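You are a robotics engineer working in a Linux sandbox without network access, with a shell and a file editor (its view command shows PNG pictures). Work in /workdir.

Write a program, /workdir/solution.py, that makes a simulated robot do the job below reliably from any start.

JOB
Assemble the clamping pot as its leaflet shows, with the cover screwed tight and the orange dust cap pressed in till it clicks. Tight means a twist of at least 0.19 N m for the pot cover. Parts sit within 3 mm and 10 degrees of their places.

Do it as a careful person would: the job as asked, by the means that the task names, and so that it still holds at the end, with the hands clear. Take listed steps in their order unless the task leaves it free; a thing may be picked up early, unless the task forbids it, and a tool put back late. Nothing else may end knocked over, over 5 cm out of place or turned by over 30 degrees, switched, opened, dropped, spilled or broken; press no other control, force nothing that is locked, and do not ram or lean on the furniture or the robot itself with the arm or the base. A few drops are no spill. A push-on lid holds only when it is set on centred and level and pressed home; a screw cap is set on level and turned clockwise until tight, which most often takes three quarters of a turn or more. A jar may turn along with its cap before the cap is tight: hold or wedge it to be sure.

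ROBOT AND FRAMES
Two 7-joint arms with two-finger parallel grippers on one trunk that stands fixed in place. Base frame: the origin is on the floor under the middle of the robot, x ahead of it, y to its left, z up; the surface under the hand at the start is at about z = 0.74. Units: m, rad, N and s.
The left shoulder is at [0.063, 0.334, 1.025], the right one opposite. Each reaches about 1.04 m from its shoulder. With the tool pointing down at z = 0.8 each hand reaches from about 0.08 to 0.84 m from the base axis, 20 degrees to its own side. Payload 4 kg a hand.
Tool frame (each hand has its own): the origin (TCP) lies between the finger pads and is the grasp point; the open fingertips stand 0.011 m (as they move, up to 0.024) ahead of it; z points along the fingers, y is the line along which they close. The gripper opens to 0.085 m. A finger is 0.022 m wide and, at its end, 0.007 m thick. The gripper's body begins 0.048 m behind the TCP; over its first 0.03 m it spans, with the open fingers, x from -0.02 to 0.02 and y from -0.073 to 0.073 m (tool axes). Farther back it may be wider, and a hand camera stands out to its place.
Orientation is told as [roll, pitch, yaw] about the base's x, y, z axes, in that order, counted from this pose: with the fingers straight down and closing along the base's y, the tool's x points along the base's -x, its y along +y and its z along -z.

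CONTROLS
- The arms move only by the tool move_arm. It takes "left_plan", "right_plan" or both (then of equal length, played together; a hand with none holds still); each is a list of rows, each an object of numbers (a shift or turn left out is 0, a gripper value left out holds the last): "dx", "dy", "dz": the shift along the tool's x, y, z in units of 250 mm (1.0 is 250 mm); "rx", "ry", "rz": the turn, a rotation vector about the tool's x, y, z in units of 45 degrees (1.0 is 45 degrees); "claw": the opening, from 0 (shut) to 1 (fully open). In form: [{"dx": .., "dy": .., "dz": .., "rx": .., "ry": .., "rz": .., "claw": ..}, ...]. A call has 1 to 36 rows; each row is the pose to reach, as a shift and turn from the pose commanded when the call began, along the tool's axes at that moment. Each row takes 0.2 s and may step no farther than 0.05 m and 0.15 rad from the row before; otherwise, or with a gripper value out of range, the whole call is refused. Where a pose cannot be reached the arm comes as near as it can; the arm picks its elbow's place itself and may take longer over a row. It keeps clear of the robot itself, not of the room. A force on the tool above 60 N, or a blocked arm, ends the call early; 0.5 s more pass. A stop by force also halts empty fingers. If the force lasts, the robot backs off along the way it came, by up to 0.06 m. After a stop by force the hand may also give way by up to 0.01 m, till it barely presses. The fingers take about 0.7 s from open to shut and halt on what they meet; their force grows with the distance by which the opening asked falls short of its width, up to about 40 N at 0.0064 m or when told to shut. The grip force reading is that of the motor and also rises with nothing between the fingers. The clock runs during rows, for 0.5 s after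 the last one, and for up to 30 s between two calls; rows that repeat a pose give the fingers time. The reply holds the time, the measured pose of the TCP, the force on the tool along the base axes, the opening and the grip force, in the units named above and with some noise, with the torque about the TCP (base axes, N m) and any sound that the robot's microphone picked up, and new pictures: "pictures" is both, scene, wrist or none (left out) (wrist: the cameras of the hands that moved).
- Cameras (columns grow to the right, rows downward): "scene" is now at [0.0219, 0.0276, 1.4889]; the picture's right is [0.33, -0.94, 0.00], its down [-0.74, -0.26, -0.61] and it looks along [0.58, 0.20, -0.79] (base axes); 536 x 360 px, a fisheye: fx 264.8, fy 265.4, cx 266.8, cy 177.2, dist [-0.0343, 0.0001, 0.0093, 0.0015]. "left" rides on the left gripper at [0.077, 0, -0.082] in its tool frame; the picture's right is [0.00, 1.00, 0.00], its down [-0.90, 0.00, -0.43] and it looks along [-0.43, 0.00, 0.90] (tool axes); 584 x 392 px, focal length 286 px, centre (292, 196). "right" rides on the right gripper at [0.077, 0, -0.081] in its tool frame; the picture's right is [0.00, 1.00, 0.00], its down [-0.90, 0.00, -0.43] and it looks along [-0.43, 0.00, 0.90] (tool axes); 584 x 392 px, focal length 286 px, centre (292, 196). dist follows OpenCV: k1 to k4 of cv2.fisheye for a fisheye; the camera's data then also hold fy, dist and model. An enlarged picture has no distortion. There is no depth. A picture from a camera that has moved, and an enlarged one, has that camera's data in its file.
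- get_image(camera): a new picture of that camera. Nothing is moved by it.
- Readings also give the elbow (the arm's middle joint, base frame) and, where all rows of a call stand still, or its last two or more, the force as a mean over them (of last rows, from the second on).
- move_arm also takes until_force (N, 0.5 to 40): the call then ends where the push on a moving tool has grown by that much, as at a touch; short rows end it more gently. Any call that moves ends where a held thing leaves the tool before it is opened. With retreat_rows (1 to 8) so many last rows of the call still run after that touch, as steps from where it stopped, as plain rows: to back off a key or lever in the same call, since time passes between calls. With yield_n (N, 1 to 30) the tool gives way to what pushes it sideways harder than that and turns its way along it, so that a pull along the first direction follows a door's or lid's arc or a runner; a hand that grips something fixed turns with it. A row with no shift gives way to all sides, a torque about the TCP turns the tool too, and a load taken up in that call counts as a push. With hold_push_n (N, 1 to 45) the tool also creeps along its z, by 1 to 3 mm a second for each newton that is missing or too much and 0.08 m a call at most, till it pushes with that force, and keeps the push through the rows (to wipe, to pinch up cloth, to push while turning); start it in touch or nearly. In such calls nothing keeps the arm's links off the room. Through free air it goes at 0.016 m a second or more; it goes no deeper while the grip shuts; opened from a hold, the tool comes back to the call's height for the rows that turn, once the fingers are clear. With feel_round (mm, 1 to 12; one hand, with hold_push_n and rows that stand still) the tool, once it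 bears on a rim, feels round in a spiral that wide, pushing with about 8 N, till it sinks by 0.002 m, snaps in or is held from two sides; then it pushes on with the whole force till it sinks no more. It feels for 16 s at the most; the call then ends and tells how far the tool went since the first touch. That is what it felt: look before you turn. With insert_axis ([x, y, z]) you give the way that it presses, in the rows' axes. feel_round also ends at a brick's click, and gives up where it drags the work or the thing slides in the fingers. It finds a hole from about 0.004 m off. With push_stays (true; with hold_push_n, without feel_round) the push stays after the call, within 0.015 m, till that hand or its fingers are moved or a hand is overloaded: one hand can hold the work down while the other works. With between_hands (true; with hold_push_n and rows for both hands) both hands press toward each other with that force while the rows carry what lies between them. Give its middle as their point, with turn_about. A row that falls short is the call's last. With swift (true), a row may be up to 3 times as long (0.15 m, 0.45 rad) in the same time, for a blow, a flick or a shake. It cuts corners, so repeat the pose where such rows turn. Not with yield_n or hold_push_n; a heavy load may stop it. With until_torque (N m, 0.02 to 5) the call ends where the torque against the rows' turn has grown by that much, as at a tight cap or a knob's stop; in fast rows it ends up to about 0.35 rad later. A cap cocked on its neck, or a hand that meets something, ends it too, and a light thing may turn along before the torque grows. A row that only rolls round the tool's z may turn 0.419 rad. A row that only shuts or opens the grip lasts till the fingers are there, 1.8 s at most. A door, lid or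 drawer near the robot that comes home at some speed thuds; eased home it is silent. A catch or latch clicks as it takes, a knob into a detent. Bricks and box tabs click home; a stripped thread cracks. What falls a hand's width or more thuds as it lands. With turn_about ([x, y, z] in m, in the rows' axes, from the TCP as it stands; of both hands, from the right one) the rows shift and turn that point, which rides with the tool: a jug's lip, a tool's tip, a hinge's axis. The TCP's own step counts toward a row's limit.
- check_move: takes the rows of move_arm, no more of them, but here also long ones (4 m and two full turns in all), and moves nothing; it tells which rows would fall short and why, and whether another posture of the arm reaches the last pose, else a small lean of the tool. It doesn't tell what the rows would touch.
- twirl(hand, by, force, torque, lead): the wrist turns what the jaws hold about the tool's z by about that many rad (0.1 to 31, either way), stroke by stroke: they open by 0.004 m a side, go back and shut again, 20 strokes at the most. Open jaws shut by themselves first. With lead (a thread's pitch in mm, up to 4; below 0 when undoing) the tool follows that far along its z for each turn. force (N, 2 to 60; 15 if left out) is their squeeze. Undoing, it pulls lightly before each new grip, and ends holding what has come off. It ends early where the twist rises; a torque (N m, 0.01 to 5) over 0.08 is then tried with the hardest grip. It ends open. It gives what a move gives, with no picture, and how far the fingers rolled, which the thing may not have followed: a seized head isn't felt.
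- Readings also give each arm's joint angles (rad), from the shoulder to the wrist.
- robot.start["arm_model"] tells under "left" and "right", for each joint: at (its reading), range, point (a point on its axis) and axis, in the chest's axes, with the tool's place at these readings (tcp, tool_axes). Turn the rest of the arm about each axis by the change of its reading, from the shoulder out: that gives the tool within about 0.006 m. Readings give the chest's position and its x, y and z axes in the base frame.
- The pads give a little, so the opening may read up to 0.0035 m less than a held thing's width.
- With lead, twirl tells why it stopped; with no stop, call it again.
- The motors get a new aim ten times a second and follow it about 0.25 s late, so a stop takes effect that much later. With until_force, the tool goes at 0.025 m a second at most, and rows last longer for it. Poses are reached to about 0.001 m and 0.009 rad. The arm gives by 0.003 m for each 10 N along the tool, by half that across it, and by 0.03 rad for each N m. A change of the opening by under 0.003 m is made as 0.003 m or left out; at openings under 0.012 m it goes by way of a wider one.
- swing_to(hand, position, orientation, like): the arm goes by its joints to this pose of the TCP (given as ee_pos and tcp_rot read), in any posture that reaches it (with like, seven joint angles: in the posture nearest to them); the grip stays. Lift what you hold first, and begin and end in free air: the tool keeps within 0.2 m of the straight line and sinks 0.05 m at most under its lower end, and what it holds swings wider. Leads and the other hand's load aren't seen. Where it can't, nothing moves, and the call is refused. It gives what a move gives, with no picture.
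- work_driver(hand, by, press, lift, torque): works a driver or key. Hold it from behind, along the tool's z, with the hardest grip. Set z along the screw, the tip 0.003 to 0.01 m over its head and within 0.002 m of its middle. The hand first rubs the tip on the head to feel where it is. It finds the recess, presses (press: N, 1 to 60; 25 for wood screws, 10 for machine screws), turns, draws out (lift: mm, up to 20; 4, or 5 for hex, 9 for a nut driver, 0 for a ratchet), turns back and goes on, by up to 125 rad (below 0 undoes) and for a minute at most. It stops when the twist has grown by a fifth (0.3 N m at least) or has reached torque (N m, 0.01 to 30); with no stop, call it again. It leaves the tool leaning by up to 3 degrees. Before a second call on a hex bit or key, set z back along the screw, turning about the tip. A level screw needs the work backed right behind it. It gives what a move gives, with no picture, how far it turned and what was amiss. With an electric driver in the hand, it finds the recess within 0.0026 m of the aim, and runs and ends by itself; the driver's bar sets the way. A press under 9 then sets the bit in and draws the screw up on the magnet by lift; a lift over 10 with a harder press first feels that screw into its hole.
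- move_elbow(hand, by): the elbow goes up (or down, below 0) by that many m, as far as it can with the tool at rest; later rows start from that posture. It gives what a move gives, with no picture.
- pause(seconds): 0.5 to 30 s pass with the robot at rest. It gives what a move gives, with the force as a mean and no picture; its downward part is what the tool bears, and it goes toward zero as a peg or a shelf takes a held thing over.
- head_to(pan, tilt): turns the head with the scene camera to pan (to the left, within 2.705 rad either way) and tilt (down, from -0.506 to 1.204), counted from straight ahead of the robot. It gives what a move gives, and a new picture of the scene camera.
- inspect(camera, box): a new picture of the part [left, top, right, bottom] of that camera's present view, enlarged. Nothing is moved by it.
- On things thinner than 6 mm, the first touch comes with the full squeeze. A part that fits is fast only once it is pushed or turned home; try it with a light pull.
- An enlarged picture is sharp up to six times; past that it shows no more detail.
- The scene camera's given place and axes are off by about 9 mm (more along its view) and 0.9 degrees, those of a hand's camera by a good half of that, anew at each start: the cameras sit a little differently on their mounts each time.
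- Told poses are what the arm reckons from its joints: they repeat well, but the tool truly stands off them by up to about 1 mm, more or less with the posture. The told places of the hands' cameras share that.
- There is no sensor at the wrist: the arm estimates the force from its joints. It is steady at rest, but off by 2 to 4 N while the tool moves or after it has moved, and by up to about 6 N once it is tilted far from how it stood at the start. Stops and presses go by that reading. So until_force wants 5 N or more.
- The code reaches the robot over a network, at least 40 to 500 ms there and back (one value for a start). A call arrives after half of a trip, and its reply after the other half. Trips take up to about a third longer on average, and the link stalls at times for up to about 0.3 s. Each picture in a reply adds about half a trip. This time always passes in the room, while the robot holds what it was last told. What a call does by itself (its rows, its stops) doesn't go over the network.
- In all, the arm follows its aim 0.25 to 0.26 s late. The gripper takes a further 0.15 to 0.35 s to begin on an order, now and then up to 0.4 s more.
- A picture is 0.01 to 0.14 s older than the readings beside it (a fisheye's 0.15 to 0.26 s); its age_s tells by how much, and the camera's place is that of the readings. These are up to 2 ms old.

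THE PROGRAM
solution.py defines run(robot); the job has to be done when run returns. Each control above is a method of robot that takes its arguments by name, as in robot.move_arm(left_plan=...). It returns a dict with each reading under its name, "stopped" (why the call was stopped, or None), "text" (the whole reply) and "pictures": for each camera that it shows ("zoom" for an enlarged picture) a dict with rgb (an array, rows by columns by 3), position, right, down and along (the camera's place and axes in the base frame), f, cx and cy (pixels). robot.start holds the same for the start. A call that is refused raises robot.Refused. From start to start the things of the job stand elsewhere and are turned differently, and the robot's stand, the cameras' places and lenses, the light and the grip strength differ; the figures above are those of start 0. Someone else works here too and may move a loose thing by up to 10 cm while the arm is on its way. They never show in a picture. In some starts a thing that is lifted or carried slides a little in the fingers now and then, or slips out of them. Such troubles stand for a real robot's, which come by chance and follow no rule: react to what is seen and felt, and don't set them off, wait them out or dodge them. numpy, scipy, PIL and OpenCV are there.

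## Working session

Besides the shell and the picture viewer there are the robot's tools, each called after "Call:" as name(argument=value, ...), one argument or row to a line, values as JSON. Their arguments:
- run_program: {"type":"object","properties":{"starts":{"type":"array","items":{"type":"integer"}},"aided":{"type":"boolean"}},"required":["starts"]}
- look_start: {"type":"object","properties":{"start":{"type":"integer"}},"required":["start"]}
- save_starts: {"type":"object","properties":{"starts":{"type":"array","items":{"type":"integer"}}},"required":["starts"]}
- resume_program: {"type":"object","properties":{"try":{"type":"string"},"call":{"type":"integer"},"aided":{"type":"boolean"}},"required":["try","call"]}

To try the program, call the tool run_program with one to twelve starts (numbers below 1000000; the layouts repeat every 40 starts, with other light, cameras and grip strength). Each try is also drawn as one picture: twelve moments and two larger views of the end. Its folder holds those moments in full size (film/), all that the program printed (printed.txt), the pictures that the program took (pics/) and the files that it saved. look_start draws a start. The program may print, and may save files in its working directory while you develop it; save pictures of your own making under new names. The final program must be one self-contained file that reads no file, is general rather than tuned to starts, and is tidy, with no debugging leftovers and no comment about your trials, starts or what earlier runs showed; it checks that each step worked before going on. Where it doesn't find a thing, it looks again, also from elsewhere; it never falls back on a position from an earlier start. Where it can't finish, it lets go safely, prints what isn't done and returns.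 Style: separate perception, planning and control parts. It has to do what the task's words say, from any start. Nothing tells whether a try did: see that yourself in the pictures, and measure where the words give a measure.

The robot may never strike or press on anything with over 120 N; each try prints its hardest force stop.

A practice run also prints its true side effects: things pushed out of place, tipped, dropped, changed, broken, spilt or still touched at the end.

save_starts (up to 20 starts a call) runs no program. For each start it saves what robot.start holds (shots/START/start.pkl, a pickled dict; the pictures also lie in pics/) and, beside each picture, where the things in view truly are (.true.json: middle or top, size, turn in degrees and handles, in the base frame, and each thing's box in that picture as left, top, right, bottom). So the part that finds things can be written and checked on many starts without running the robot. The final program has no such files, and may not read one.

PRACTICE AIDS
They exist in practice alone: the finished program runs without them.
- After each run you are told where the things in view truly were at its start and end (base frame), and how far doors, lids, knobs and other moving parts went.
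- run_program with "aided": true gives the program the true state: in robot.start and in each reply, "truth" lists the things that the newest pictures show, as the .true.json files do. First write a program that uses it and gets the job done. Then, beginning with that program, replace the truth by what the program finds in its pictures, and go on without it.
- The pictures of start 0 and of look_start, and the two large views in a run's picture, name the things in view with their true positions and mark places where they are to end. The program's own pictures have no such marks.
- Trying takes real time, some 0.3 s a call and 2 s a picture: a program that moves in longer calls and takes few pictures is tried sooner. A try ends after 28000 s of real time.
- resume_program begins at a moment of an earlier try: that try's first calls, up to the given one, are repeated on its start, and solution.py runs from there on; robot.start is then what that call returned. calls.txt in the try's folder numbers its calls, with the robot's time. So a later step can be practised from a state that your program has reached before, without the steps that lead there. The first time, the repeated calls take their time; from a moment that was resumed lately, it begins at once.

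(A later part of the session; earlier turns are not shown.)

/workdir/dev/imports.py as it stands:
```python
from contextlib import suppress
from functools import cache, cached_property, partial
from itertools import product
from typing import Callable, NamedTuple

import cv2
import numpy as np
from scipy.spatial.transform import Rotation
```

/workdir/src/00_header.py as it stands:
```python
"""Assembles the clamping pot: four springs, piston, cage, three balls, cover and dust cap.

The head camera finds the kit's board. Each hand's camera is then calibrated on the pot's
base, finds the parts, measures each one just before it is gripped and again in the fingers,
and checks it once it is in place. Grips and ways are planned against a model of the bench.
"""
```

Call:
run_program(
  starts=[224,225,226,227,228,229,230,231,232,233,234,235],
)

```text
start 224: the program ran to its end; ended at 645 s after 321 calls; force stops 0; side effects: none; picture: runs/055_start224/film.png
truly, at the start (base frame, m): die spring middle [0.589, 0.293, 0.759], turned 122.0 degrees; die spring middle [0.474, 0.294, 0.759], turned 51.0 degrees; die spring middle [0.645, 0.168, 0.759], turned -149.0 degrees; die spring middle [0.666, 0.11, 0.759], turned -173.0 degrees; pot piston middle [0.414, 0.259, 0.756], turned -22.0 degrees; ball cage middle [0.411, 0.165, 0.753], turned -89.0 degrees; steel ball middle [0.593, 0.187, 0.766], turned 123.0 degrees; steel ball middle [0.614, 0.331, 0.746], turned 96.0 degrees; steel ball middle [0.463, 0.126, 0.754], turned 150.0 degrees; pot cover middle [0.59, -0.199, 0.783], turned -90.0 degrees; dust cap middle [0.616, -0.299, 0.759], turned -25.0 degrees; clamping pot base middle [0.55, -0.03, 0.772], turned -90.0 degrees; pot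 kit board middle [0.52, -0.03, 0.75], turned -90.0 degrees; sliding jaw middle [0.61, 0.478, 0.751], turned 92.0 degrees; clamping knob middle [0.697, 0.458, 0.758], turned -90.0 degrees; fixed jaw middle [0.61, 0.542, 0.751], turned 92.0 degrees
truly, at the end (base frame, m): die spring middle [0.535, -0.045, 0.772], turned 172.0 degrees; die spring middle [0.565, -0.045, 0.772], turned 20.0 degrees; die spring middle [0.535, -0.015, 0.772], turned -170.0 degrees; die spring middle [0.565, -0.015, 0.772], turned -114.0 degrees; pot piston middle [0.55, -0.03, 0.791], turned -22.0 degrees; ball cage middle [0.55, -0.029, 0.799], turned -91.0 degrees; steel ball middle [0.54, -0.012, 0.804], turned 118.0 degrees; steel ball middle [0.54, -0.047, 0.804], turned 104.0 degrees; steel ball middle [0.571, -0.029, 0.804], turned 151.0 degrees; pot cover middle [0.55, -0.03, 0.795], turned -91.0 degrees; dust cap middle [0.55, -0.03, 0.834], turned -16.0 degrees; fixed jaw middle [0.61, 0.542, 0.751], turned 92.0 degrees; sliding jaw middle [0.61, 0.478, 0.751], turned 92.0 degrees
Setback: the fingers met something over the cage

start 225: the program ran to its end; ended at 777 s after 383 calls; force stops 0; side effects: none; picture: runs/055_start225/film.png
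truly, at the start (base frame, m): die spring middle [0.788, 0.071, 0.746], turned 90.0 degrees; die spring middle [0.713, 0.296, 0.759], turned -129.0 degrees; die spring middle [0.59, 0.227, 0.759], turned -114.0 degrees; die spring middle [0.533, 0.208, 0.759], turned -165.0 degrees; pot piston middle [0.556, 0.281, 0.756], turned 104.0 degrees; ball cage middle [0.539, 0.077, 0.753], turned -152.0 degrees; steel ball middle [0.679, 0.288, 0.754], turned 76.0 degrees; steel ball middle [0.767, 0.179, 0.754], turned -105.0 degrees; steel ball middle [0.54, 0.154, 0.754], turned 44.0 degrees; pot cover middle [0.692, -0.273, 0.783], turned -159.0 degrees; dust cap middle [0.551, -0.283, 0.759], turned 45.0 degrees; clamping pot base middle [0.65, -0.03, 0.772], turned -90.0 degrees; pot kit board middle [0.62, -0.03, 0.75], turned -90.0 degrees; sliding jaw middle [0.71, 0.478, 0.751], turned 92.0 degrees; fixed jaw middle [0.71, 0.542, 0.751], turned 92.0 degrees; clamping knob middle [0.797, 0.458, 0.758], turned -90.0 degrees
truly, at the end (base frame, m): die spring middle [0.665, -0.045, 0.772], turned 58.0 degrees; die spring middle [0.635, -0.045, 0.772], turned -79.0 degrees; die spring middle [0.666, -0.015, 0.772], turned -64.0 degrees; die spring middle [0.636, -0.015, 0.772], turned -176.0 degrees; pot piston middle [0.65, -0.03, 0.791], turned 104.0 degrees; ball cage middle [0.65, -0.03, 0.799], turned 151.0 degrees; steel ball middle [0.641, -0.049, 0.804], turned 76.0 degrees; steel ball middle [0.67, -0.03, 0.804], turned 39.0 degrees; pot cover middle [0.65, -0.03, 0.795], turned -160.0 degrees; dust cap middle [0.65, -0.03, 0.835], turned 45.0 degrees
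clean

start 226: the program ran to its end; ended at 678 s after 325 calls; force stops 0; side effects: none; picture: runs/055_start226/film.png
truly, at the start (base frame, m): die spring middle [0.664, 0.181, 0.759], turned 81.0 degrees; die spring middle [0.671, 0.367, 0.751], turned -137.0 degrees; die spring middle [0.836, 0.171, 0.751], turned -127.0 degrees; die spring middle [0.837, 0.26, 0.751], turned -172.0 degrees; pot piston middle [0.634, 0.244, 0.756], turned -99.0 degrees; ball cage middle [0.74, 0.367, 0.752], turned 58.0 degrees; steel ball middle [0.561, 0.091, 0.754], turned 119.0 degrees; steel ball middle [0.692, 0.179, 0.766], turned 146.0 degrees; steel ball middle [0.624, 0.326, 0.754], turned 116.0 degrees; pot cover middle [0.73, -0.232, 0.783], turned -35.0 degrees; dust cap middle [0.535, -0.104, 0.759], turned -12.0 degrees; clamping pot base middle [0.7, 0.02, 0.772], turned -90.0 degrees; pot kit board middle [0.67, 0.02, 0.75], turned -90.0 degrees
truly, at the end (base frame, m): die spring middle [0.715, 0.035, 0.772], turned 132.0 degrees; die spring middle [0.715, 0.004, 0.772], turned -176.0 degrees; die spring middle [0.686, 0.035, 0.772], turned -157.0 degrees; die spring middle [0.685, 0.005, 0.772], turned -123.0 degrees; pot piston middle [0.7, 0.02, 0.791], turned -100.0 degrees; ball cage middle [0.7, 0.019, 0.799], turned 29.0 degrees; steel ball middle [0.69, 0.037, 0.804], turned 120.0 degrees; steel ball middle [0.69, 0.002, 0.804], turned 135.0 degrees; steel ball middle [0.72, 0.02, 0.804], turned 98.0 degrees; pot cover middle [0.7, 0.02, 0.795], turned -26.0 degrees; dust cap middle [0.7, 0.02, 0.835], turned -2.0 degrees
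clean

start 227: the program ran to its end; ended at 706 s after 316 calls; force stops 0; side effects: none; picture: runs/055_start227/film.png
truly, at the start (base frame, m): die spring middle [0.411, 0.082, 0.759], turned -113.0 degrees; die spring middle [0.664, 0.006, 0.759], turned 41.0 degrees; die spring middle [0.511, -0.039, 0.759], turned 79.0 degrees; die spring middle [0.625, 0.231, 0.751], turned -16.0 degrees; pot piston middle [0.652, 0.166, 0.756], turned -32.0 degrees; ball cage middle [0.473, 0.223, 0.751], turned 105.0 degrees; steel ball middle [0.422, 0.122, 0.754], turned -124.0 degrees; steel ball middle [0.608, 0.035, 0.766], turned 101.0 degrees; steel ball middle [0.675, 0.068, 0.746], turned -102.0 degrees; pot cover middle [0.393, -0.247, 0.783], turned -118.0 degrees; dust cap middle [0.416, -0.354, 0.759], turned -145.0 degrees; sliding jaw middle [0.61, 0.378, 0.751], turned 92.0 degrees; clamping pot base middle [0.55, -0.13, 0.772], turned -90.0 degrees; clamping knob middle [0.697, 0.358, 0.758], turned -90.0 degrees; pot kit board middle [0.52, -0.13, 0.75], turned -90.0 degrees; towel middle [0.796, 0.095, 0.759], its own corners [[0.779, 0.086, 0.741], [0.737, 0.011, 0.752], [0.846, 0.01, 0.741], [0.881, 0.213, 0.741]], 25% lying open
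truly, at the end (base frame, m): die spring middle [0.536, -0.145, 0.772], turned 157.0 degrees; die spring middle [0.536, -0.115, 0.772], turned 31.0 degrees; die spring middle [0.566, -0.115, 0.772], turned 159.0 degrees; die spring middle [0.565, -0.146, 0.772], turned -46.0 degrees; pot piston middle [0.55, -0.13, 0.791], turned -32.0 degrees; ball cage middle [0.551, -0.13, 0.799], turned 30.0 degrees; steel ball middle [0.541, -0.147, 0.804], turned -124.0 degrees; steel ball middle [0.571, -0.13, 0.804], turned 100.0 degrees; steel ball middle [0.54, -0.113, 0.804], turned -101.0 degrees; pot cover middle [0.55, -0.13, 0.795], turned -117.0 degrees; dust cap middle [0.55, -0.13, 0.834], turned -145.0 degrees; fixed jaw middle [0.61, 0.442, 0.751], turned 92.0 degrees; sliding jaw middle [0.61, 0.378, 0.751], turned 92.0 degrees
clean

start 228: the program ran to its end; ended at 647 s after 322 calls; force stops 0; side effects: none; picture: runs/055_start228/film.png
truly, at the start (base frame, m): die spring middle [0.677, 0.139, 0.751], turned -165.0 degrees; die spring middle [0.625, 0.26, 0.759], turned 154.0 degrees; die spring middle [0.49, 0.304, 0.759], turned 168.0 degrees; die spring middle [0.511, 0.25, 0.759], turned -77.0 degrees; pot piston middle [0.562, 0.389, 0.748], turned 151.0 degrees; ball cage middle [0.46, 0.165, 0.753], turned -70.0 degrees; steel ball middle [0.593, 0.33, 0.754], turned 6.0 degrees; steel ball middle [0.522, 0.245, 0.754], turned 1.0 degrees; steel ball middle [0.513, 0.105, 0.754], turned 157.0 degrees; pot cover middle [0.458, -0.19, 0.783], turned -35.0 degrees; dust cap middle [0.359, -0.123, 0.754], turned 38.0 degrees; clamping pot base middle [0.55, 0.02, 0.772], turned -90.0 degrees; pot kit board middle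 [0.52, 0.02, 0.75], turned -90.0 degrees; sliding jaw middle [0.61, 0.528, 0.751], turned 92.0 degrees; leaflet middle [0.806, -0.117, 0.873], turned -91.0 degrees; clamping knob middle [0.697, 0.508, 0.758], turned -90.0 degrees
truly, at the end (base frame, m): die spring middle [0.565, 0.034, 0.772], turned -126.0 degrees; die spring middle [0.535, 0.005, 0.772], turned -166.0 degrees; die spring middle [0.565, 0.005, 0.772], turned 128.0 degrees; die spring middle [0.535, 0.035, 0.772], turned -96.0 degrees; pot piston middle [0.55, 0.02, 0.791], turned 71.0 degrees; ball cage middle [0.55, 0.02, 0.799], turned -91.0 degrees; steel ball middle [0.571, 0.019, 0.804], turned 35.0 degrees; steel ball middle [0.54, 0.002, 0.804], turned -10.0 degrees; steel ball middle [0.541, 0.037, 0.804], turned 157.0 degrees; pot cover middle [0.55, 0.02, 0.795], turned -35.0 degrees; dust cap middle [0.55, 0.02, 0.834], turned 45.0 degrees; fixed jaw middle [0.61, 0.592, 0.751], turned 92.0 degrees; sliding jaw middle [0.61, 0.528, 0.751], turned 92.0 degrees
clean

start 229: the program ran to its end; ended at 716 s after 360 calls; force stops 0; side effects: none; picture: runs/055_start229/film.png
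truly, at the start (base frame, m): die spring middle [0.434, 0.2, 0.759], turned 36.0 degrees; die spring middle [0.42, 0.238, 0.759], turned -41.0 degrees; die spring middle [0.594, 0.322, 0.746], turned 179.0 degrees; die spring middle [0.552, 0.293, 0.759], turned -150.0 degrees; pot piston middle [0.656, 0.321, 0.754], turned 108.0 degrees; ball cage middle [0.477, 0.135, 0.753], turned 96.0 degrees; steel ball middle [0.634, 0.104, 0.754], turned 76.0 degrees; steel ball middle [0.493, 0.27, 0.754], turned 102.0 degrees; steel ball middle [0.408, 0.107, 0.754], turned 159.0 degrees; pot cover middle [0.567, -0.147, 0.783], turned -109.0 degrees; dust cap middle [0.476, -0.212, 0.761], turned -79.0 degrees; sliding jaw middle [0.61, 0.478, 0.751], turned 92.0 degrees; fixed jaw middle [0.61, 0.542, 0.751], turned 92.0 degrees; clamping knob middle [0.697, 0.458, 0.758], turned -90.0 degrees; clamping pot base middle [0.55, -0.03, 0.772], turned -90.0 degrees; pot kit board middle [0.52, -0.03, 0.75], turned -90.0 degrees
truly, at the end (base frame, m): die spring middle [0.566, -0.015, 0.772], turned 96.0 degrees; die spring middle [0.535, -0.015, 0.772], turned -61.0 degrees; die spring middle [0.565, -0.045, 0.772], turned -95.0 degrees; die spring middle [0.536, -0.045, 0.772], turned -100.0 degrees; pot piston middle [0.55, -0.03, 0.791], turned 37.0 degrees; ball cage middle [0.55, -0.03, 0.799], turned 29.0 degrees; steel ball middle [0.54, -0.013, 0.804], turned 73.0 degrees; steel ball middle [0.57, -0.03, 0.804], turned 105.0 degrees; steel ball middle [0.54, -0.048, 0.804], turned 157.0 degrees; pot cover middle [0.55, -0.03, 0.795], turned -109.0 degrees; dust cap middle [0.55, -0.03, 0.834], turned -69.0 degrees; fixed jaw middle [0.61, 0.542, 0.751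], turned 92.0 degrees; sliding jaw middle [0.61, 0.478, 0.751], turned 92.0 degrees
clean

start 230: the program ran to its end; ended at 728 s after 325 calls; force stops 0; side effects: none; picture: runs/055_start230/film.png
truly, at the start (base frame, m): die spring middle [0.665, 0.079, 0.759], turned -29.0 degrees; die spring middle [0.423, 0.162, 0.759], turned -127.0 degrees; die spring middle [0.446, 0.254, 0.759], turned 44.0 degrees; die spring middle [0.503, 0.283, 0.751], turned -92.0 degrees; pot piston middle [0.503, 0.206, 0.756], turned 0.0 degrees; ball cage middle [0.652, 0.191, 0.753], turned 5.0 degrees; steel ball middle [0.656, 0.136, 0.754], turned -156.0 degrees; steel ball middle [0.453, 0.144, 0.754], turned 79.0 degrees; steel ball middle [0.597, 0.127, 0.766], turned -170.0 degrees; pot cover middle [0.512, -0.309, 0.783], turned 78.0 degrees; dust cap middle [0.583, -0.225, 0.759], turned 71.0 degrees; sliding jaw middle [0.61, 0.428, 0.751], turned 92.0 degrees; clamping pot base middle [0.55, -0.08, 0.772], turned -90.0 degrees; clamping knob middle [0.697, 0.408, 0.758], turned -90.0 degrees; pot kit board middle [0.52, -0.08, 0.75], turned -90.0 degrees; fixed jaw middle [0.61, 0.492, 0.751], turned 92.0 degrees
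truly, at the end (base frame, m): die spring middle [0.565, -0.065, 0.772], turned 26.0 degrees; die spring middle [0.536, -0.065, 0.772], turned -141.0 degrees; die spring middle [0.535, -0.095, 0.772], turned 93.0 degrees; die spring middle [0.565, -0.096, 0.772], turned -119.0 degrees; pot piston middle [0.55, -0.08, 0.791], turned 2.0 degrees; ball cage middle [0.551, -0.08, 0.799], turned 32.0 degrees; steel ball middle [0.541, -0.098, 0.804], turned -159.0 degrees; steel ball middle [0.539, -0.063, 0.804], turned 88.0 degrees; steel ball middle [0.571, -0.079, 0.804], turned -170.0 degrees; pot cover middle [0.55, -0.08, 0.795], turned 78.0 degrees; dust cap middle [0.55, -0.08, 0.835], turned 70.0 degrees; fixed jaw middle [0.61, 0.492, 0.751], turned 92.0 degrees; sliding jaw middle [0.61, 0.428, 0.751], turned 92.0 degrees
clean

start 231: the program ran to its end; ended at 780 s after 366 calls; force stops 0; side effects: none; picture: runs/055_start231/film.png
truly, at the start (base frame, m): die spring middle [0.587, 0.061, 0.759], turned 28.0 degrees; die spring middle [0.835, 0.189, 0.751], turned 32.0 degrees; die spring middle [0.584, 0.165, 0.759], turned 17.0 degrees; die spring middle [0.719, 0.227, 0.759], turned -83.0 degrees; pot piston middle [0.76, 0.285, 0.753], turned 122.0 degrees; ball cage middle [0.662, 0.029, 0.753], turned 128.0 degrees; steel ball middle [0.635, 0.09, 0.754], turned 174.0 degrees; steel ball middle [0.831, 0.102, 0.746], turned -122.0 degrees; steel ball middle [0.757, 0.145, 0.766], turned -37.0 degrees; pot cover middle [0.756, -0.2, 0.783], turned 114.0 degrees; dust cap middle [0.533, -0.286, 0.759], turned 33.0 degrees; pot kit board middle [0.67, -0.08, 0.75], turned -90.0 degrees; clamping pot base middle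 [0.7, -0.08, 0.772], turned -90.0 degrees; sliding jaw middle [0.76, 0.428, 0.751], turned 92.0 degrees; fixed jaw middle [0.76, 0.492, 0.751], turned 92.0 degrees
truly, at the end (base frame, m): die spring middle [0.715, -0.066, 0.772], turned 27.0 degrees; die spring middle [0.685, -0.094, 0.772], turned 63.0 degrees; die spring middle [0.685, -0.064, 0.772], turned -64.0 degrees; die spring middle [0.715, -0.096, 0.772], turned -113.0 degrees; pot piston middle [0.7, -0.08, 0.791], turned 41.0 degrees; ball cage middle [0.7, -0.079, 0.799], turned 150.0 degrees; steel ball middle [0.72, -0.079, 0.804], turned 162.0 degrees; steel ball middle [0.69, -0.062, 0.804], turned -125.0 degrees; steel ball middle [0.689, -0.097, 0.804], turned -38.0 degrees; pot cover middle [0.7, -0.08, 0.795], turned 113.0 degrees; dust cap middle [0.7, -0.08, 0.834], turned 34.0 degrees
clean

start 232: the program ran to its end; ended at 748 s after 336 calls; force stops 0; side effects: none; picture: runs/055_start232/film.png
truly, at the start (base frame, m): die spring middle [0.586, 0.006, 0.759], turned -165.0 degrees; die spring middle [0.737, 0.015, 0.751], turned 50.0 degrees; die spring middle [0.58, 0.281, 0.751], turned -81.0 degrees; die spring middle [0.68, -0.002, 0.759], turned 77.0 degrees; pot piston middle [0.54, 0.135, 0.756], turned -179.0 degrees; ball cage middle [0.52, 0.247, 0.753], turned -162.0 degrees; steel ball middle [0.734, 0.108, 0.746], turned -176.0 degrees; steel ball middle [0.645, 0.002, 0.754], turned -26.0 degrees; steel ball middle [0.452, 0.182, 0.754], turned 1.0 degrees; pot cover middle [0.587, -0.295, 0.783], turned 25.0 degrees; dust cap middle [0.447, -0.223, 0.759], turned 98.0 degrees; clamping pot base middle [0.6, -0.08, 0.772],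 turned -90.0 degrees; pot kit board middle [0.57, -0.08, 0.75], turned -90.0 degrees; sliding jaw middle [0.66, 0.428, 0.751], turned 92.0 degrees; leaflet middle [0.85, -0.281, 0.873], turned -93.0 degrees; clamping knob middle [0.747, 0.408, 0.758], turned -90.0 degrees
truly, at the end (base frame, m): die spring middle [0.616, -0.065, 0.772], turned -96.0 degrees; die spring middle [0.615, -0.094, 0.772], turned -114.0 degrees; die spring middle [0.586, -0.065, 0.772], turned 66.0 degrees; pot piston middle [0.6, -0.08, 0.791], turned -179.0 degrees; ball cage middle [0.6, -0.08, 0.799], turned 150.0 degrees; steel ball middle [0.59, -0.063, 0.804], turned 174.0 degrees; steel ball middle [0.62, -0.08, 0.804], turned -23.0 degrees; steel ball middle [0.59, -0.098, 0.804], turned 1.0 degrees; pot cover middle [0.6, -0.08, 0.795], turned 25.0 degrees; dust cap middle [0.6, -0.08, 0.834], turned 99.0 degrees; fixed jaw middle [0.66, 0.492, 0.751], turned 92.0 degrees; sliding jaw middle [0.66, 0.428, 0.751], turned 92.0 degrees
Setback: the part slipped out of the fingers

start 233: the program ran to its end; ended at 755 s after 369 calls; force stops 0; side effects: none; picture: runs/055_start233/film.png
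truly, at the start (base frame, m): die spring middle [0.746, 0.198, 0.759], turned -128.0 degrees; die spring middle [0.623, 0.314, 0.751], turned -164.0 degrees; die spring middle [0.782, 0.233, 0.751], turned 33.0 degrees; die spring middle [0.686, 0.33, 0.746], turned 176.0 degrees; pot piston middle [0.552, 0.311, 0.756], turned 14.0 degrees; ball cage middle [0.506, 0.112, 0.753], turned 83.0 degrees; steel ball middle [0.73, 0.132, 0.754], turned -25.0 degrees; steel ball middle [0.604, 0.221, 0.754], turned -44.0 degrees; steel ball middle [0.562, 0.212, 0.754], turned 63.0 degrees; pot cover middle [0.686, -0.255, 0.783], turned -5.0 degrees; dust cap middle [0.612, -0.144, 0.759], turned 140.0 degrees; pot kit board middle [0.62, -0.03, 0.75], turned -90.0 degrees; clamping pot base middle [0.65, -0.03, 0.772], turned -90.0 degrees; sliding jaw middle [0.71, 0.478, 0.751], turned 92.0 degrees
truly, at the end (base frame, m): die spring middle [0.665, -0.015, 0.772], turned -78.0 degrees; die spring middle [0.635, -0.045, 0.772], turned -115.0 degrees; die spring middle [0.635, -0.015, 0.772], turned 4.0 degrees; die spring middle [0.664, -0.045, 0.772], turned 118.0 degrees; pot piston middle [0.65, -0.03, 0.791], turned -69.0 degrees; ball cage middle [0.651, -0.03, 0.799], turned 30.0 degrees; steel ball middle [0.671, -0.03, 0.804], turned -36.0 degrees; steel ball middle [0.64, -0.012, 0.804], turned -26.0 degrees; steel ball middle [0.64, -0.048, 0.804], turned 62.0 degrees; pot cover middle [0.65, -0.03, 0.795], turned -5.0 degrees; dust cap middle [0.65, -0.03, 0.834], turned 141.0 degrees
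clean

start 234: the program ran to its end; ended at 783 s after 352 calls; force stops 0; side effects: none; picture: runs/055_start234/film.png
truly, at the start (base frame, m): die spring middle [0.667, 0.113, 0.759], turned -58.0 degrees; die spring middle [0.588, 0.03, 0.759], turned 128.0 degrees; die spring middle [0.5, -0.009, 0.759], turned -178.0 degrees; die spring middle [0.734, 0.282, 0.751], turned -123.0 degrees; pot piston middle [0.609, 0.252, 0.756], turned -155.0 degrees; ball cage middle [0.761, 0.206, 0.753], turned -22.0 degrees; steel ball middle [0.553, 0.06, 0.754], turned -84.0 degrees; steel ball middle [0.531, 0.236, 0.754], turned 135.0 degrees; pot cover middle [0.649, -0.368, 0.783], turned 47.0 degrees; dust cap middle [0.528, -0.229, 0.759], turned -139.0 degrees; pot kit board middle [0.62, -0.08, 0.75], turned -90.0 degrees; clamping pot base middle [0.65, -0.08, 0.772], turned -90.0 degrees; sliding jaw middle [0.71, 0.428, 0.751], turned 92.0 degrees; clamping knob middle [0.797, 0.408, 0.758], turned -90.0 degrees; fixed jaw middle [0.71, 0.492, 0.751], turned 92.0 degrees
truly, at the end (base frame, m): die spring middle [0.635, -0.095, 0.772], turned -60.0 degrees; die spring middle [0.665, -0.066, 0.772], turned 139.0 degrees; die spring middle [0.635, -0.065, 0.772], turned 102.0 degrees; die spring middle [0.665, -0.096, 0.772], turned -164.0 degrees; pot piston middle [0.65, -0.08, 0.791], turned -104.0 degrees; ball cage middle [0.65, -0.08, 0.799], turned -90.0 degrees; steel ball middle [0.671, -0.08, 0.804], turned -86.0 degrees; steel ball middle [0.641, -0.063, 0.804], turned 123.0 degrees; pot cover middle [0.65, -0.08, 0.795], turned 47.0 degrees; dust cap middle [0.65, -0.08, 0.834], turned -139.0 degrees
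clean

start 235: the program ran to its end; ended at 903 s after 448 calls; force stops 0; side effects: none; picture: runs/055_start235/film.png
truly, at the start (base frame, m): die spring middle [0.739, 0.139, 0.759], turned 126.0 degrees; die spring middle [0.604, 0.145, 0.759], turned 14.0 degrees; die spring middle [0.731, 0.108, 0.759], turned 54.0 degrees; die spring middle [0.739, 0.227, 0.759], turned -65.0 degrees; pot piston middle [0.654, 0.251, 0.756], turned 8.0 degrees; ball cage middle [0.55, 0.028, 0.753], turned -103.0 degrees; steel ball middle [0.779, 0.184, 0.746], turned 95.0 degrees; steel ball middle [0.768, 0.22, 0.754], turned -47.0 degrees; steel ball middle [0.561, 0.244, 0.754], turned -52.0 degrees; pot cover middle [0.665, -0.209, 0.783], turned 23.0 degrees; dust cap middle [0.451, -0.179, 0.754], turned 105.0 degrees; clamping pot base middle [0.65, -0.08, 0.772], turned -90.0 degrees; pot kit board middle [0.62, -0.08, 0.75], turned -90.0 degrees; sliding jaw middle [0.71, 0.428, 0.751], turned 92.0 degrees; leaflet middle [0.893, -0.291, 0.873], turned -87.0 degrees; fixed jaw middle [0.71, 0.492, 0.751], turned 92.0 degrees
truly, at the end (base frame, m): die spring middle [0.635, -0.095, 0.772], turned 174.0 degrees; die spring middle [0.635, -0.065, 0.772], turned -7.0 degrees; die spring middle [0.665, -0.095, 0.772], turned -95.0 degrees; pot piston middle [0.65, -0.08, 0.791], turned -12.0 degrees; ball cage middle [0.65, -0.08, 0.799], turned -91.0 degrees; steel ball middle [0.64, -0.062, 0.804], turned 85.0 degrees; steel ball middle [0.67, -0.08, 0.804], turned -65.0 degrees; steel ball middle [0.64, -0.097, 0.804], turned -71.0 degrees; pot cover middle [0.65, -0.08, 0.795], turned 23.0 degrees; dust cap middle [0.65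, -0.08, 0.835], turned 167.0 degrees
Setback: the cage doesn't look as it did from above; Setback: the cage is no longer where it was; Setback: the fingers closed to 2 mm on the ball; Setback: the ball is no longer where it was
```

```bash
cd /workdir && ls && cat build.sh && wc -l src/*.py && ls runs | tail -30
```

```text
build.sh
cal_r0.pkl
dev
dist.py
exp.sh
fit1.py
fitlib.py
lib2.py
lib_explore.py
logm.py
mont.py
pics
runs
shots
solution.py
src
start0
v
#!/bin/bash
cd /workdir
{ cat src/00_header.py dev/imports.py; for f in src/[1-9]*.py; do [ $f = src/10_geometry.py ] && printf '\n' || printf '\n\n'; cat $f; done; [ "$1" = final ] || cat dev/wrap.py; } > solution.py
python -c "import ast;ast.parse(open('/workdir/solution.py').read())" && wc -l solution.py
    7 src/00_header.py
  107 src/10_geometry.py
  186 src/15_kit.py
  257 src/20_vision.py
  418 src/25_finding.py
  454 src/30_planning.py
  144 src/40_control.py
  458 src/50_job.py
 2031 total
052_start208
052_start209
052_start210
052_start211
052_start212
053_start209
054_start213
054_start214
054_start215
054_start216
054_start217
054_start218
054_start219
054_start220
054_start221
054_start222
054_start223
054_start224
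055_start224
055_start225
055_start226
055_start227
055_start228
055_start229
055_start230
055_start231
055_start232
055_start233
055_start234
055_start235
```

```bash
cd /workdir && for s in 224 225 226 227 228 229 230 231 232 233 234 235; do echo -n "$s: "; grep empty runs/055_start$s/log.txt | awk '{print $4}' | tr '\n' ' '; echo; done; cat src/00_header.py dev/imports.py; cat src/50_job.py
```

```text
224: 3 2 1 0 0 0 2 1 0 0 0 
225: 3 2 1 0 0 0 2 1 0 0 0 
226: 3 2 1 0 0 0 2 1 0 0 0 
227: 3 2 1 0 0 0 2 1 0 0 0 
228: 3 2 1 0 0 0 2 1 0 0 0 
229: 3 2 1 0 0 0 2 1 0 0 0 
230: 3 2 1 0 0 0 2 1 0 0 0 
231: 3 2 1 0 0 0 2 1 0 0 0 
232: 3 2 1 0 0 0 2 1 0 0 0 
233: 3 2 1 0 0 0 2 1 0 0 0 
234: 3 2 1 0 0 0 2 1 0 0 0 
235: 3 2 1 0 0 0 2 1 0 0 0 
"""Assembles the clamping pot: four springs, piston, cage, three balls, cover and dust cap.

The head camera finds the kit's board. Each hand's camera is then calibrated on the pot's
base, finds the parts, measures each one just before it is gripped and again in the fingers,
and checks it once it is in place. Grips and ways are planned against a model of the bench.
"""

from contextlib import suppress
from functools import cache, cached_property, partial
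from itertools import product
from typing import Callable, NamedTuple

import cv2
import numpy as np
from scipy.spatial.transform import Rotation
# ======================================================================================
# The job
# ======================================================================================

# Where the hands' cameras look for parts, in the base's axes: first over the board, then round it.
NEAR_SPOTS = [(0.06, -0.2), (-0.11, -0.2), (-0.03, 0.0), (-0.11, 0.23), (0.07, 0.23)]
FAR_SPOTS = [(0.17, 0.2), (0.05, 0.4), (-0.12, 0.4), (-0.2, 0.2), (-0.2, -0.1), (-0.05, -0.36), (0.12, -0.05)]
# Where they look, from low down and in which direction, for a ball that has rolled under something.
LOW_SPOTS = [(0.19, 0.24, 0), (0.19, 0.17, 0.3), (0.2, 0.3, -0.5), (0.2, 0.1, 0.5), (0.2, 0.22, 0.4), (0.22, 0.37, 0)]
SAFE_HEIGHT = TABLE_TOP + 0.09
TIGHT_TORQUE = 0.35


class Job:
    """Assembles the pot step by step, checking each step by touch and by eye."""

    def __init__(self, robot):
        self.robot = robot
        self.arms = [Arm(robot, "right"), Arm(robot, "left")]
        self.arm, self.bench = self.arms[0], None
        self.load = None

    # ---- Getting about

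    def use(self, arm):
        """Makes an arm the working one; the other goes out of the way."""
        if arm is not self.arm:
            self.withdraw()
            self.arm = arm

    def withdraw(self):
        if not self.arm.parked:
            if self.bench:
                self.travel(self.arm.rest, FULL_OPENING)
            self.arm.park()

    def outline(self, width):
        """Points on the working hand and on what it holds."""
        points = hand_points(round(width, 3), round(width, 3))
        return points if self.load is None else np.vstack([points, self.load.pose.apply(self.load.part.surface)])

    def travel(self, goal, width=None):
        """Takes the working hand to a pose over the top of everything known."""
        arm, solids = self.arm, self.bench.solids()
        points = np.vstack([self.outline(arm.width), self.outline(width or arm.width)])
        step, above = (0.025, 0.012) if self.load or gap(arm.aim.p, goal.p) < 0.1 else (0.038, 0.05)
        arm.follow(plan_route(arm.reach, solids, arm.aim, goal, points, step, above), width)

    # ---- Looking

    def view(self, point, field, distance, yaw=None, slant=0.25, pitch=0.25):
        """Takes the working hand's camera over a point and returns its picture."""
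        yaw = self.arm.reach.azimuth(point) + np.pi if yaw is None else yaw
        tool = plan_view(self.arm, self.bench.solids(), point, distance, yaw, slant, pitch)
        if tool is None:
            raise Setback(f"the {self.arm.side} camera can't be brought over {np.round(point, 2)}")
        self.travel(tool, FULL_OPENING)
        return self.arm.look(point, field)

    def nearest_arm(self, point):
        return min(self.arms, key=lambda arm: gap(arm.reach.shoulder, point) + 0.04 * arm.parked)

    def survey(self, point):
        """Takes a wide look at the loose parts round a point."""
        self.use(self.nearest_arm(point))
        view = self.view(np.r_[point[:2], BOARD_TOP], 0.40, 0.35, yaw=np.pi)
        self.bench.update(view)
        return view

    def look_down(self, point, part):
        """Takes a close look from straight above; returns it with the parts of a kind that it shows."""
        view = self.view(point, 0.18, 0.2 + part.half_height)
        fresh = self.bench.update(view, point[2] - part.half_height)
        return view, sorted((seen for seen in fresh if seen.part is part), key=lambda seen: gap(seen.pose.p, point))

    def look_under(self, point, yaw):
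        """Looks from low down for a ball that is hidden from above, and returns it or None."""
        plan = plan_low_view(self.arms, self.bench.solids(), point, yaw)
        if plan is None:
            return None
        self.use(plan[0])
        self.travel(plan[1], FULL_OPENING)
        seen = find_tucked_ball(self.arm.look(point, 0.2), self.bench, point)
        return seen and find_tucked_ball(self.arm.look(seen.pose.p, 0.09), self.bench, seen.pose.p)

    def search(self, part):
        """The loose parts of a kind, looked for all over the bench if none is known."""
        base = self.bench.base
        spots = [base.apply([*spot, 0]) for spot in NEAR_SPOTS + FAR_SPOTS]
        low_spots = [(base.apply([x, y, 0]), base.yaw + yaw) for x, y, yaw in LOW_SPOTS if part is BALL]
        while not any(seen.part is part for seen in self.bench.loose):
            if spots:
                with suppress(Setback):
                    self.survey(spots.pop(0))
            elif low_spots:
                self.bring_out(self.look_under(*low_spots.pop(0)))
            else:
                raise Unfinished(f"no loose {part.name} is to be found")
        return [seen for seen in self.bench.loose if seen.part is part]

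    # ---- Getting ready

    def prepare(self):
        """Finds the board, sets both hands' cameras right on the base and looks over the parts."""
        for arm in self.arms:
            arm.park()
        for pan, tilt in [(-0.1, 0.85), (0.3, 0.85), (-0.5, 0.85), (0.0, 0.6), (0.0, 1.1), (0.8, 0.8), (-0.9, 0.8)]:
            picture = self.robot.head_to(pan=pan, tilt=tilt)["pictures"]["scene"]
            scene = View(picture, colour_gains(picture["rgb"]))
            rough = find_board(scene)
            if rough:
                break
        else:
            raise Unfinished("the board is not to be found")
        self.bench = Bench(rough, find_leaflet(scene, rough))
        bases, views = [], []
        for arm in self.arms:
            bases.append(self.attempt(lambda: self.calibrate(arm)))
            self.bench.base = Pose(bases[0].p, self.bench.base.R)
            arm.offset = bases[-1].p - bases[0].p
            arm.aim = arm.pose
            for spot in NEAR_SPOTS:
                if (spot[1] > 0) == (arm.side == "left"):
                    views.append(self.attempt(lambda: self.survey(self.bench.base.apply([*spot, 0]))))
        self.bench.base, _ = fit_pose(views, BOARD, self.bench.base, [0, 0, 0, 0, 0, 0.03], 6 * MM)

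    def calibrate(self, arm):
        """Corrects an arm's camera and returns where that arm finds the base."""
        self.use(arm)
        arm.skew, views, poses = Pose(), [], []
        boss = self.bench.base.p + UP * 22 * MM
        arm.gains = arm.gains * gains_by_board(self.view(boss, 0.4, 0.28), self.bench.base)
        for field, distance, twist, slant, pitch in [(0.3, 0.28, 0, 0.25, 0.25), (0.2, 0.2, 0, 0.25, 0.25),
                                                     (0.18, 0.19, -1.9, 0.45, 0), (0.18, 0.18, 0, 0.45, 0),
                                                     (0.18, 0.19, 1.9, 0.45, 0)]:
            view = self.view(boss, field, distance, arm.reach.azimuth(boss) + np.pi + twist, slant, pitch)
            pose = find_base(view, self.bench.base)
            if pose:
                boss = boss if views else view.along_ray(pose.p + UP * 22 * MM, boss[2])
                views.append(view)
                poses.append(pose)
        if len(views) < 4:
            raise Setback("the base is not seen clearly")
        arm.skew, base, quality = calibrate(views, poses)
        if quality < 0.6:
            raise Setback("the views of the base disagree")
        return base

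    # ---- Moving one part

    def bring(self, part, seat):
        """Makes one move towards a loose part's being in a seat. Returns whether it was put there."""
        known = sorted(self.search(part), key=lambda seen: (seen.lies, gap(seen.pose.p, seat.p)))
        moves = (plan_next_move(self.bench, self.arms, seen, seat) for seen in known)
        move = next(filter(None, moves), None)
        seen = move.seen if move and move.seen.part is part else known[0]
        self.use(move.arm if move else self.nearest_arm(seen.pose.p))
        from_above, found = self.look_down(seen.pose.p, part)
        if not found:
            self.bench.loose = [other for other in self.bench.loose if other is not seen]
            self.survey(seen.pose.p)
            raise Setback(f"the {part.name} is no longer where it was")
        if gap(found[0].pose.p, seen.pose.p) > 0.03:
            from_above, found = self.look_down(found[0].pose.p, part)
        seen = found[0] if found else seen
        self.bench.clutter = find_clutter(from_above, self.bench, seen)
        move = self.close_in(seen, seat, from_above)
        if move.opening:
            self.take(move)
            self.put(move)
        else:
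            self.push(move)
        return move.final

    def close_in(self, seen, seat, from_above):
        """Hovers over the part to be moved next until a look from there confirms the plan."""
        move = None
        for _ in range(4):
            move = move or plan_next_move(self.bench, self.arms, seen, seat)
            if move is None and self.bench.clutter:
                self.bench.clutter = []
                continue
            if move is None:
                raise Setback(f"there is no way to take the {seen.part.name}")
            if move.arm is not self.arm:
                self.use(move.arm)
                from_above = self.view(move.seen.pose.p, 0.18, 0.2 + move.seen.part.half_height)
            part, points = move.seen.part, hand_points(move.opening, move.opening)
            self.travel(raised_clear(self.bench.solids(), move.pick, points, 0.02, 0.04), move.opening)
            close_up = self.arm.look(move.seen.pose.p + UP * 0.6 * part.half_height, 0.045 + 3 * part.radius)
            measured = measure(from_above, close_up, self.bench, move.seen)
            if measured.quality < 0.35:
                raise Setback(f"the {part.name} doesn't look as it did from above")
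            move.seen.pose = measured.pose
            earlier, move = move, move.replan()
            move = move and move._replace(final=earlier.final)
            if move and angle_between(move.pick.R, earlier.pick.R) < 0.4 and gap(move.pick.p, earlier.pick.p) < 0.012:
                return move
        raise Setback(f"no steady plan to take the {seen.part.name}")

    def bring_out(self, seen):
        """Takes a part that was seen under an overhang, if one was, to a free spot on the board."""
        move = seen and plan_set_aside(self.bench, self.arms, seen, grips_from_above)
        if move:
            self.use(move.arm)
            self.travel(move.pick.shifted(-seen.way_in).raised(0.04), move.opening)
            self.take(move)
            self.put(move)

    def descend(self, move, tool):
        """Brings the fingers, opened for a move, down to a pose beside its part."""
        arm, part = self.arm, move.seen.part
        above = raised_clear(self.bench.solids(), tool, hand_points(move.opening, part.grip), 8 * MM, 0.008)
        self.bench.misses.append(move.pick)
        arm.go(above.at_height(arm.aim.p[2]), width=move.opening)
        arm.go(above)
        arm.home_in(above)
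        arm.feel_to(tool.p[2], 2 * MM, 7)
        if arm.pose.p[2] > tool.p[2] + 2 * MM:
            raise Setback(f"the fingers met something over the {part.name}")

    def push(self, move):
        """Slowly pushes the part of a move ahead of the shut fingertips."""
        arm = self.arm
        self.descend(move, move.pick)
        blocked = arm.play(between(arm.reach, arm.aim, move.place, 3 * MM), until_force=10)
        move.seen.pose = move.goal.shifted((arm.pose.p - move.place.p) * [1, 1, 0])
        if blocked:
            raise Setback(f"the {move.seen.part.name} can't be pushed on")
        arm.rise(0.03)

    def take(self, move):
        """Grips the part of a move and lifts it clear; under an overhang the fingers go in and out level."""
        arm, part, tucked = self.arm, move.seen.part, move.seen.way_in is not None
        entry = move.pick.shifted(-move.seen.way_in) if tucked else move.pick
        self.descend(move, entry)
        if tucked:
            arm.go(move.pick, step=3 * MM)
        arm.set_fingers(0.0)
        closed_to, held = arm.width, between_pads(arm.pose.inverse() @ move.seen.pose)
        missed = abs(closed_to - part.grip) > 3 * MM
        if missed:
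            arm.set_fingers(move.opening)
        if tucked:
            arm.go(entry.raised(2 * MM), step=3 * MM)
        if missed:
            raise Setback(f"the fingers closed to {closed_to / MM:.0f} mm on the {part.name}")
        self.bench.remove(move.seen)
        self.bench.misses = []
        self.load = Sighting(part, held)
        self.lift(0.015)

    def lift(self, by):
        """Lifts the load, but lets it go if it holds fast."""
        part = self.load.part
        if self.arm.feel_to(self.arm.aim.p[2] + by, 4 * MM, 12):
            self.let_go()
            raise Setback(f"the {part.name} holds fast")

    def put(self, move):
        """Carries the held part to the goal of a move and lets it go there."""
        part = self.load.part
        for _ in range(3):
            place = self.hover_over(move.goal, move.place)
            if self.lower_to(place, feel_round=move.final and part is not BALL) or not move.final:
                break
            self.lift(0.012)
        else:
            raise Setback(f"the {part.name} doesn't go into its place")
        self.let_go()

    def hover_over(self, goal, place):
        """Holds the load just over its goal, as it now sits in the fingers; returns where the tool must go."""
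        arm, part, solids = self.arm, self.load.part, self.bench.solids()
        place = tool_for(goal, place, self.load.pose, part)
        self.travel(raised_clear(solids, place, self.outline(part.grip), 0.014, 0.008))
        for _ in range(3):
            if arm.width < part.grip - 4 * MM:
                raise Setback(f"the {part.name} slipped out of the fingers")
            view = arm.look((arm.pose @ self.load.pose).p + UP * 0.5 * part.half_height, 0.035 + 3 * part.radius)
            held, quality = measure_in_hand(view, part, arm.pose, self.load.pose)
            slid = np.linalg.norm(held.p - self.load.pose.p) + 0.02 * angle_between(held.R, self.load.pose.R)
            if quality > 0.35:
                self.load.pose = held
            place = tool_for(goal, place, self.load.pose, part)
            above = raised_clear(solids, place, self.outline(part.grip), 0.008, 0.005)
            if slid < 1.5 * MM or quality <= 0.35:
                break
            self.travel(above.raised(0.003))
        arm.home_in(above)
        return place

    def lower_to(self, place, feel_round):
        """Lowers the load until it rests. Returns whether it got as deep as it should."""
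        arm, part, z = self.arm, self.load.part, place.p[2]
        if arm.aim.p[2] > z + 0.02 and not arm.feel_to(z + 0.0125, 3 * MM, 7):
            arm.home_in(place.raised(0.0125))
        beyond = 0.0 if part is BALL else 3 * MM
        arm.feel_to(z - beyond, 1.2 * MM, 6)
        if arm.pose.p[2] > z + 2.5 * MM and feel_round:
            arm.play([arm.aim] * 2, hold_push_n=8, feel_round=4)
            arm.aim = arm.pose
            arm.feel_to(z - beyond, 1.2 * MM, 6)
        return arm.pose.p[2] < z + 2.5 * MM

    def let_go(self):
        """Opens the fingers a little and draws them off the part."""
        arm, part = self.arm, self.load.part
        self.bench.loose.append(Sighting(part, arm.pose @ self.load.pose))
        self.load = None
        arm.set_fingers(parting_width(part))
        arm.rise(0.03, step=0.006)

    def recover(self):
        """After a setback: puts down what is still held, or looks where it fell, and frees the hand."""
        arm = self.arm
        if self.load and arm.width > self.load.part.grip - 4 * MM:
            held = Sighting(self.load.part, arm.pose @ self.load.pose)
            self.lower_to(self.hover_over(plan_put_down(self.bench, arm, held), arm.aim), feel_round=False)
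            self.let_go()
        elif self.load:
            self.load = None
            arm.rise(0.03)
            self.survey(arm.pose.p)
        elif not arm.parked and arm.aim.p[2] < SAFE_HEIGHT + 0.03:
            arm.rise(0.04)

    def attempt(self, step, tries=4):
        """Runs a step, and runs it again after a setback."""
        for _ in range(tries):
            try:
                return step()
            except Setback as setback:
                reason = str(setback)
                print(f"Setback: {reason}")
                with suppress(Setback):
                    self.recover()
                if isinstance(setback, Cramped) and not self.load:
                    with suppress(Setback):
                        self.withdraw()
        raise Unfinished(reason)

    # ---- The steps of the leaflet

    def empty_seats(self, part, seats):
        """Looks into the pot and returns the seats in which no such part sits as it should."""
        self.bench.fitted = [seen for seen in self.bench.fitted if seen.part is not part]
        _, found = self.look_down(np.mean([seat.p for seat in seats], axis=0), part)
        empty = []
        for seat in seats:
            sitting = [seen for seen in found if sits_in(seen, seat)]
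            if sitting:
                self.bench.note_fitted(sitting[0], seat)
            else:
                empty.append(seat)
        return empty

    def fit(self, part, seats, drop=0.0):
        """Fills seats with parts of one kind, each let go from `drop` above its seat."""
        empty = seats
        check = any(seen.part is part and gap(seen.pose.p, self.bench.base.p) < 0.035 for seen in self.bench.loose)
        for _ in range(5 * len(seats) + 4):
            if check:
                empty = self.attempt(lambda: self.empty_seats(part, seats))
            if not empty:
                return
            check = self.attempt(lambda: self.bring(part, empty[0].raised(drop)), tries=6)
        raise Unfinished(f"the {part.name} doesn't stay in its place")

    def fit_springs(self):
        self.fit(SPRING, [self.bench.base @ seat for seat in SPRING_SEATS])

    def fit_piston(self):
        self.fit(PISTON, [self.bench.base @ PISTON_SEAT])

    def fit_cage(self):
        self.fit(CAGE, [self.bench.base @ CAGE_SEAT])

    def fit_balls(self):
        cage = next(seen.pose for seen in self.bench.fitted if seen.part is CAGE)
        self.fit(BALL, [cage @ seat for seat in BALL_SEATS], drop=5 * MM)

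    def screw_on_cover(self):
        self.fit(COVER, [self.bench.base @ COVER_SET_ON])
        self.attempt(self.tighten)

    def stand_over(self, tips, width):
        """Brings the upright hand's fingertips to a point on the pot's axis, from above."""
        self.use(min(self.arms, key=lambda arm: max(gap(arm.reach.shoulder, tips), 0.68) + 0.005 * arm.parked))
        tool = Pose(tips + UP * tip_ahead(width), attitude(self.arm.reach.azimuth(tips) + np.pi))
        self.travel(tool.raised(0.025), width + 0.014 * (width > 0))
        self.arm.home_in(tool.raised(0.016))
        self.arm.feel_to(tool.p[2], 2 * MM, 7)

    def height_over(self, part, seat):
        """Draws the hand off a part and looks how high that stands over its seat."""
        self.arm.rise(0.03)
        self.arm.set_fingers(FULL_OPENING)
        return height_over(self.arm.look(seat.p + UP * 0.7 * part.half_height, 0.035 + 3 * part.radius), part, seat)

    def tighten(self):
        """Turns the cover, which is set on, until it is tight; a cocked one is turned back."""
        seat, tips = self.bench.base @ COVER_SEAT, self.bench.base.apply(COVER_SET_ON.p + UP * 24 * MM)
        self.stand_over(tips, COVER.grip)
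        rolled = self.arm.twirl(36.0, TIGHT_TORQUE)
        self.arm.set_fingers(COVER.grip + 0.014)
        height = self.height_over(COVER, seat)
        if rolled is None:
            raise Setback("the cover doesn't get tight")
        if rolled < 4 * np.pi if height is None else height > 2.5 * MM:
            self.stand_over(tips, COVER.grip)
            self.arm.twirl(-rolled - 1.0, 2 * TIGHT_TORQUE)
            self.arm.set_fingers(COVER.grip + 0.014)
            raise Setback("the cover jams before it is down")
        next(seen for seen in self.bench.fitted if seen.part is COVER).pose = seat

    def press_in_cap(self):
        for arm in self.arms:
            arm.heard = ""
        self.fit(CAP, [self.bench.base @ CAP_SET_IN])
        self.attempt(self.press)

    def press(self):
        """Presses the dust cap, which is set in, with the shut fingertips until it clicks."""
        seat = self.bench.base @ CAP_SEAT
        self.stand_over(seat.p + UP * (CAP.half_height + 3 * MM), 0.0)
        self.arm.play(between(self.arm.reach, self.arm.aim, self.arm.aim.raised(-0.022), 0.7 * MM), until_force=22)
        self.arm.go(self.arm.aim.at_height(self.arm.pose.p[2] + 3 * MM))
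        height = self.height_over(CAP, seat)
        if not any("snap" in arm.heard for arm in self.arms) and (height is None or height > 0.6 * MM):
            raise Setback("the dust cap doesn't click in")

    def finish(self):
        """Leaves nothing in the hands, and the hands clear of the work."""
        with suppress(Setback):
            self.recover()
        with suppress(Setback):
            self.withdraw()


def run(robot):
    job = Job(robot)
    steps = [
        ("find the base on its board", job.prepare),
        ("put the four springs into the base", job.fit_springs),
        ("put the piston on the post", job.fit_piston),
        ("put the cage on the piston", job.fit_cage),
        ("put the three balls into the cage", job.fit_balls),
        ("screw the cover tight", job.screw_on_cover),
        ("press the dust cap in", job.press_in_cap),
    ]
    try:
        while steps:
            steps[0][1]()
            print(f"Done: {steps.pop(0)[0]}.")
    except (Unfinished, Setback) as reason:
        print(f"Not done: {'; '.join(name for name, _ in steps)} ({reason}).")
    job.finish()
```

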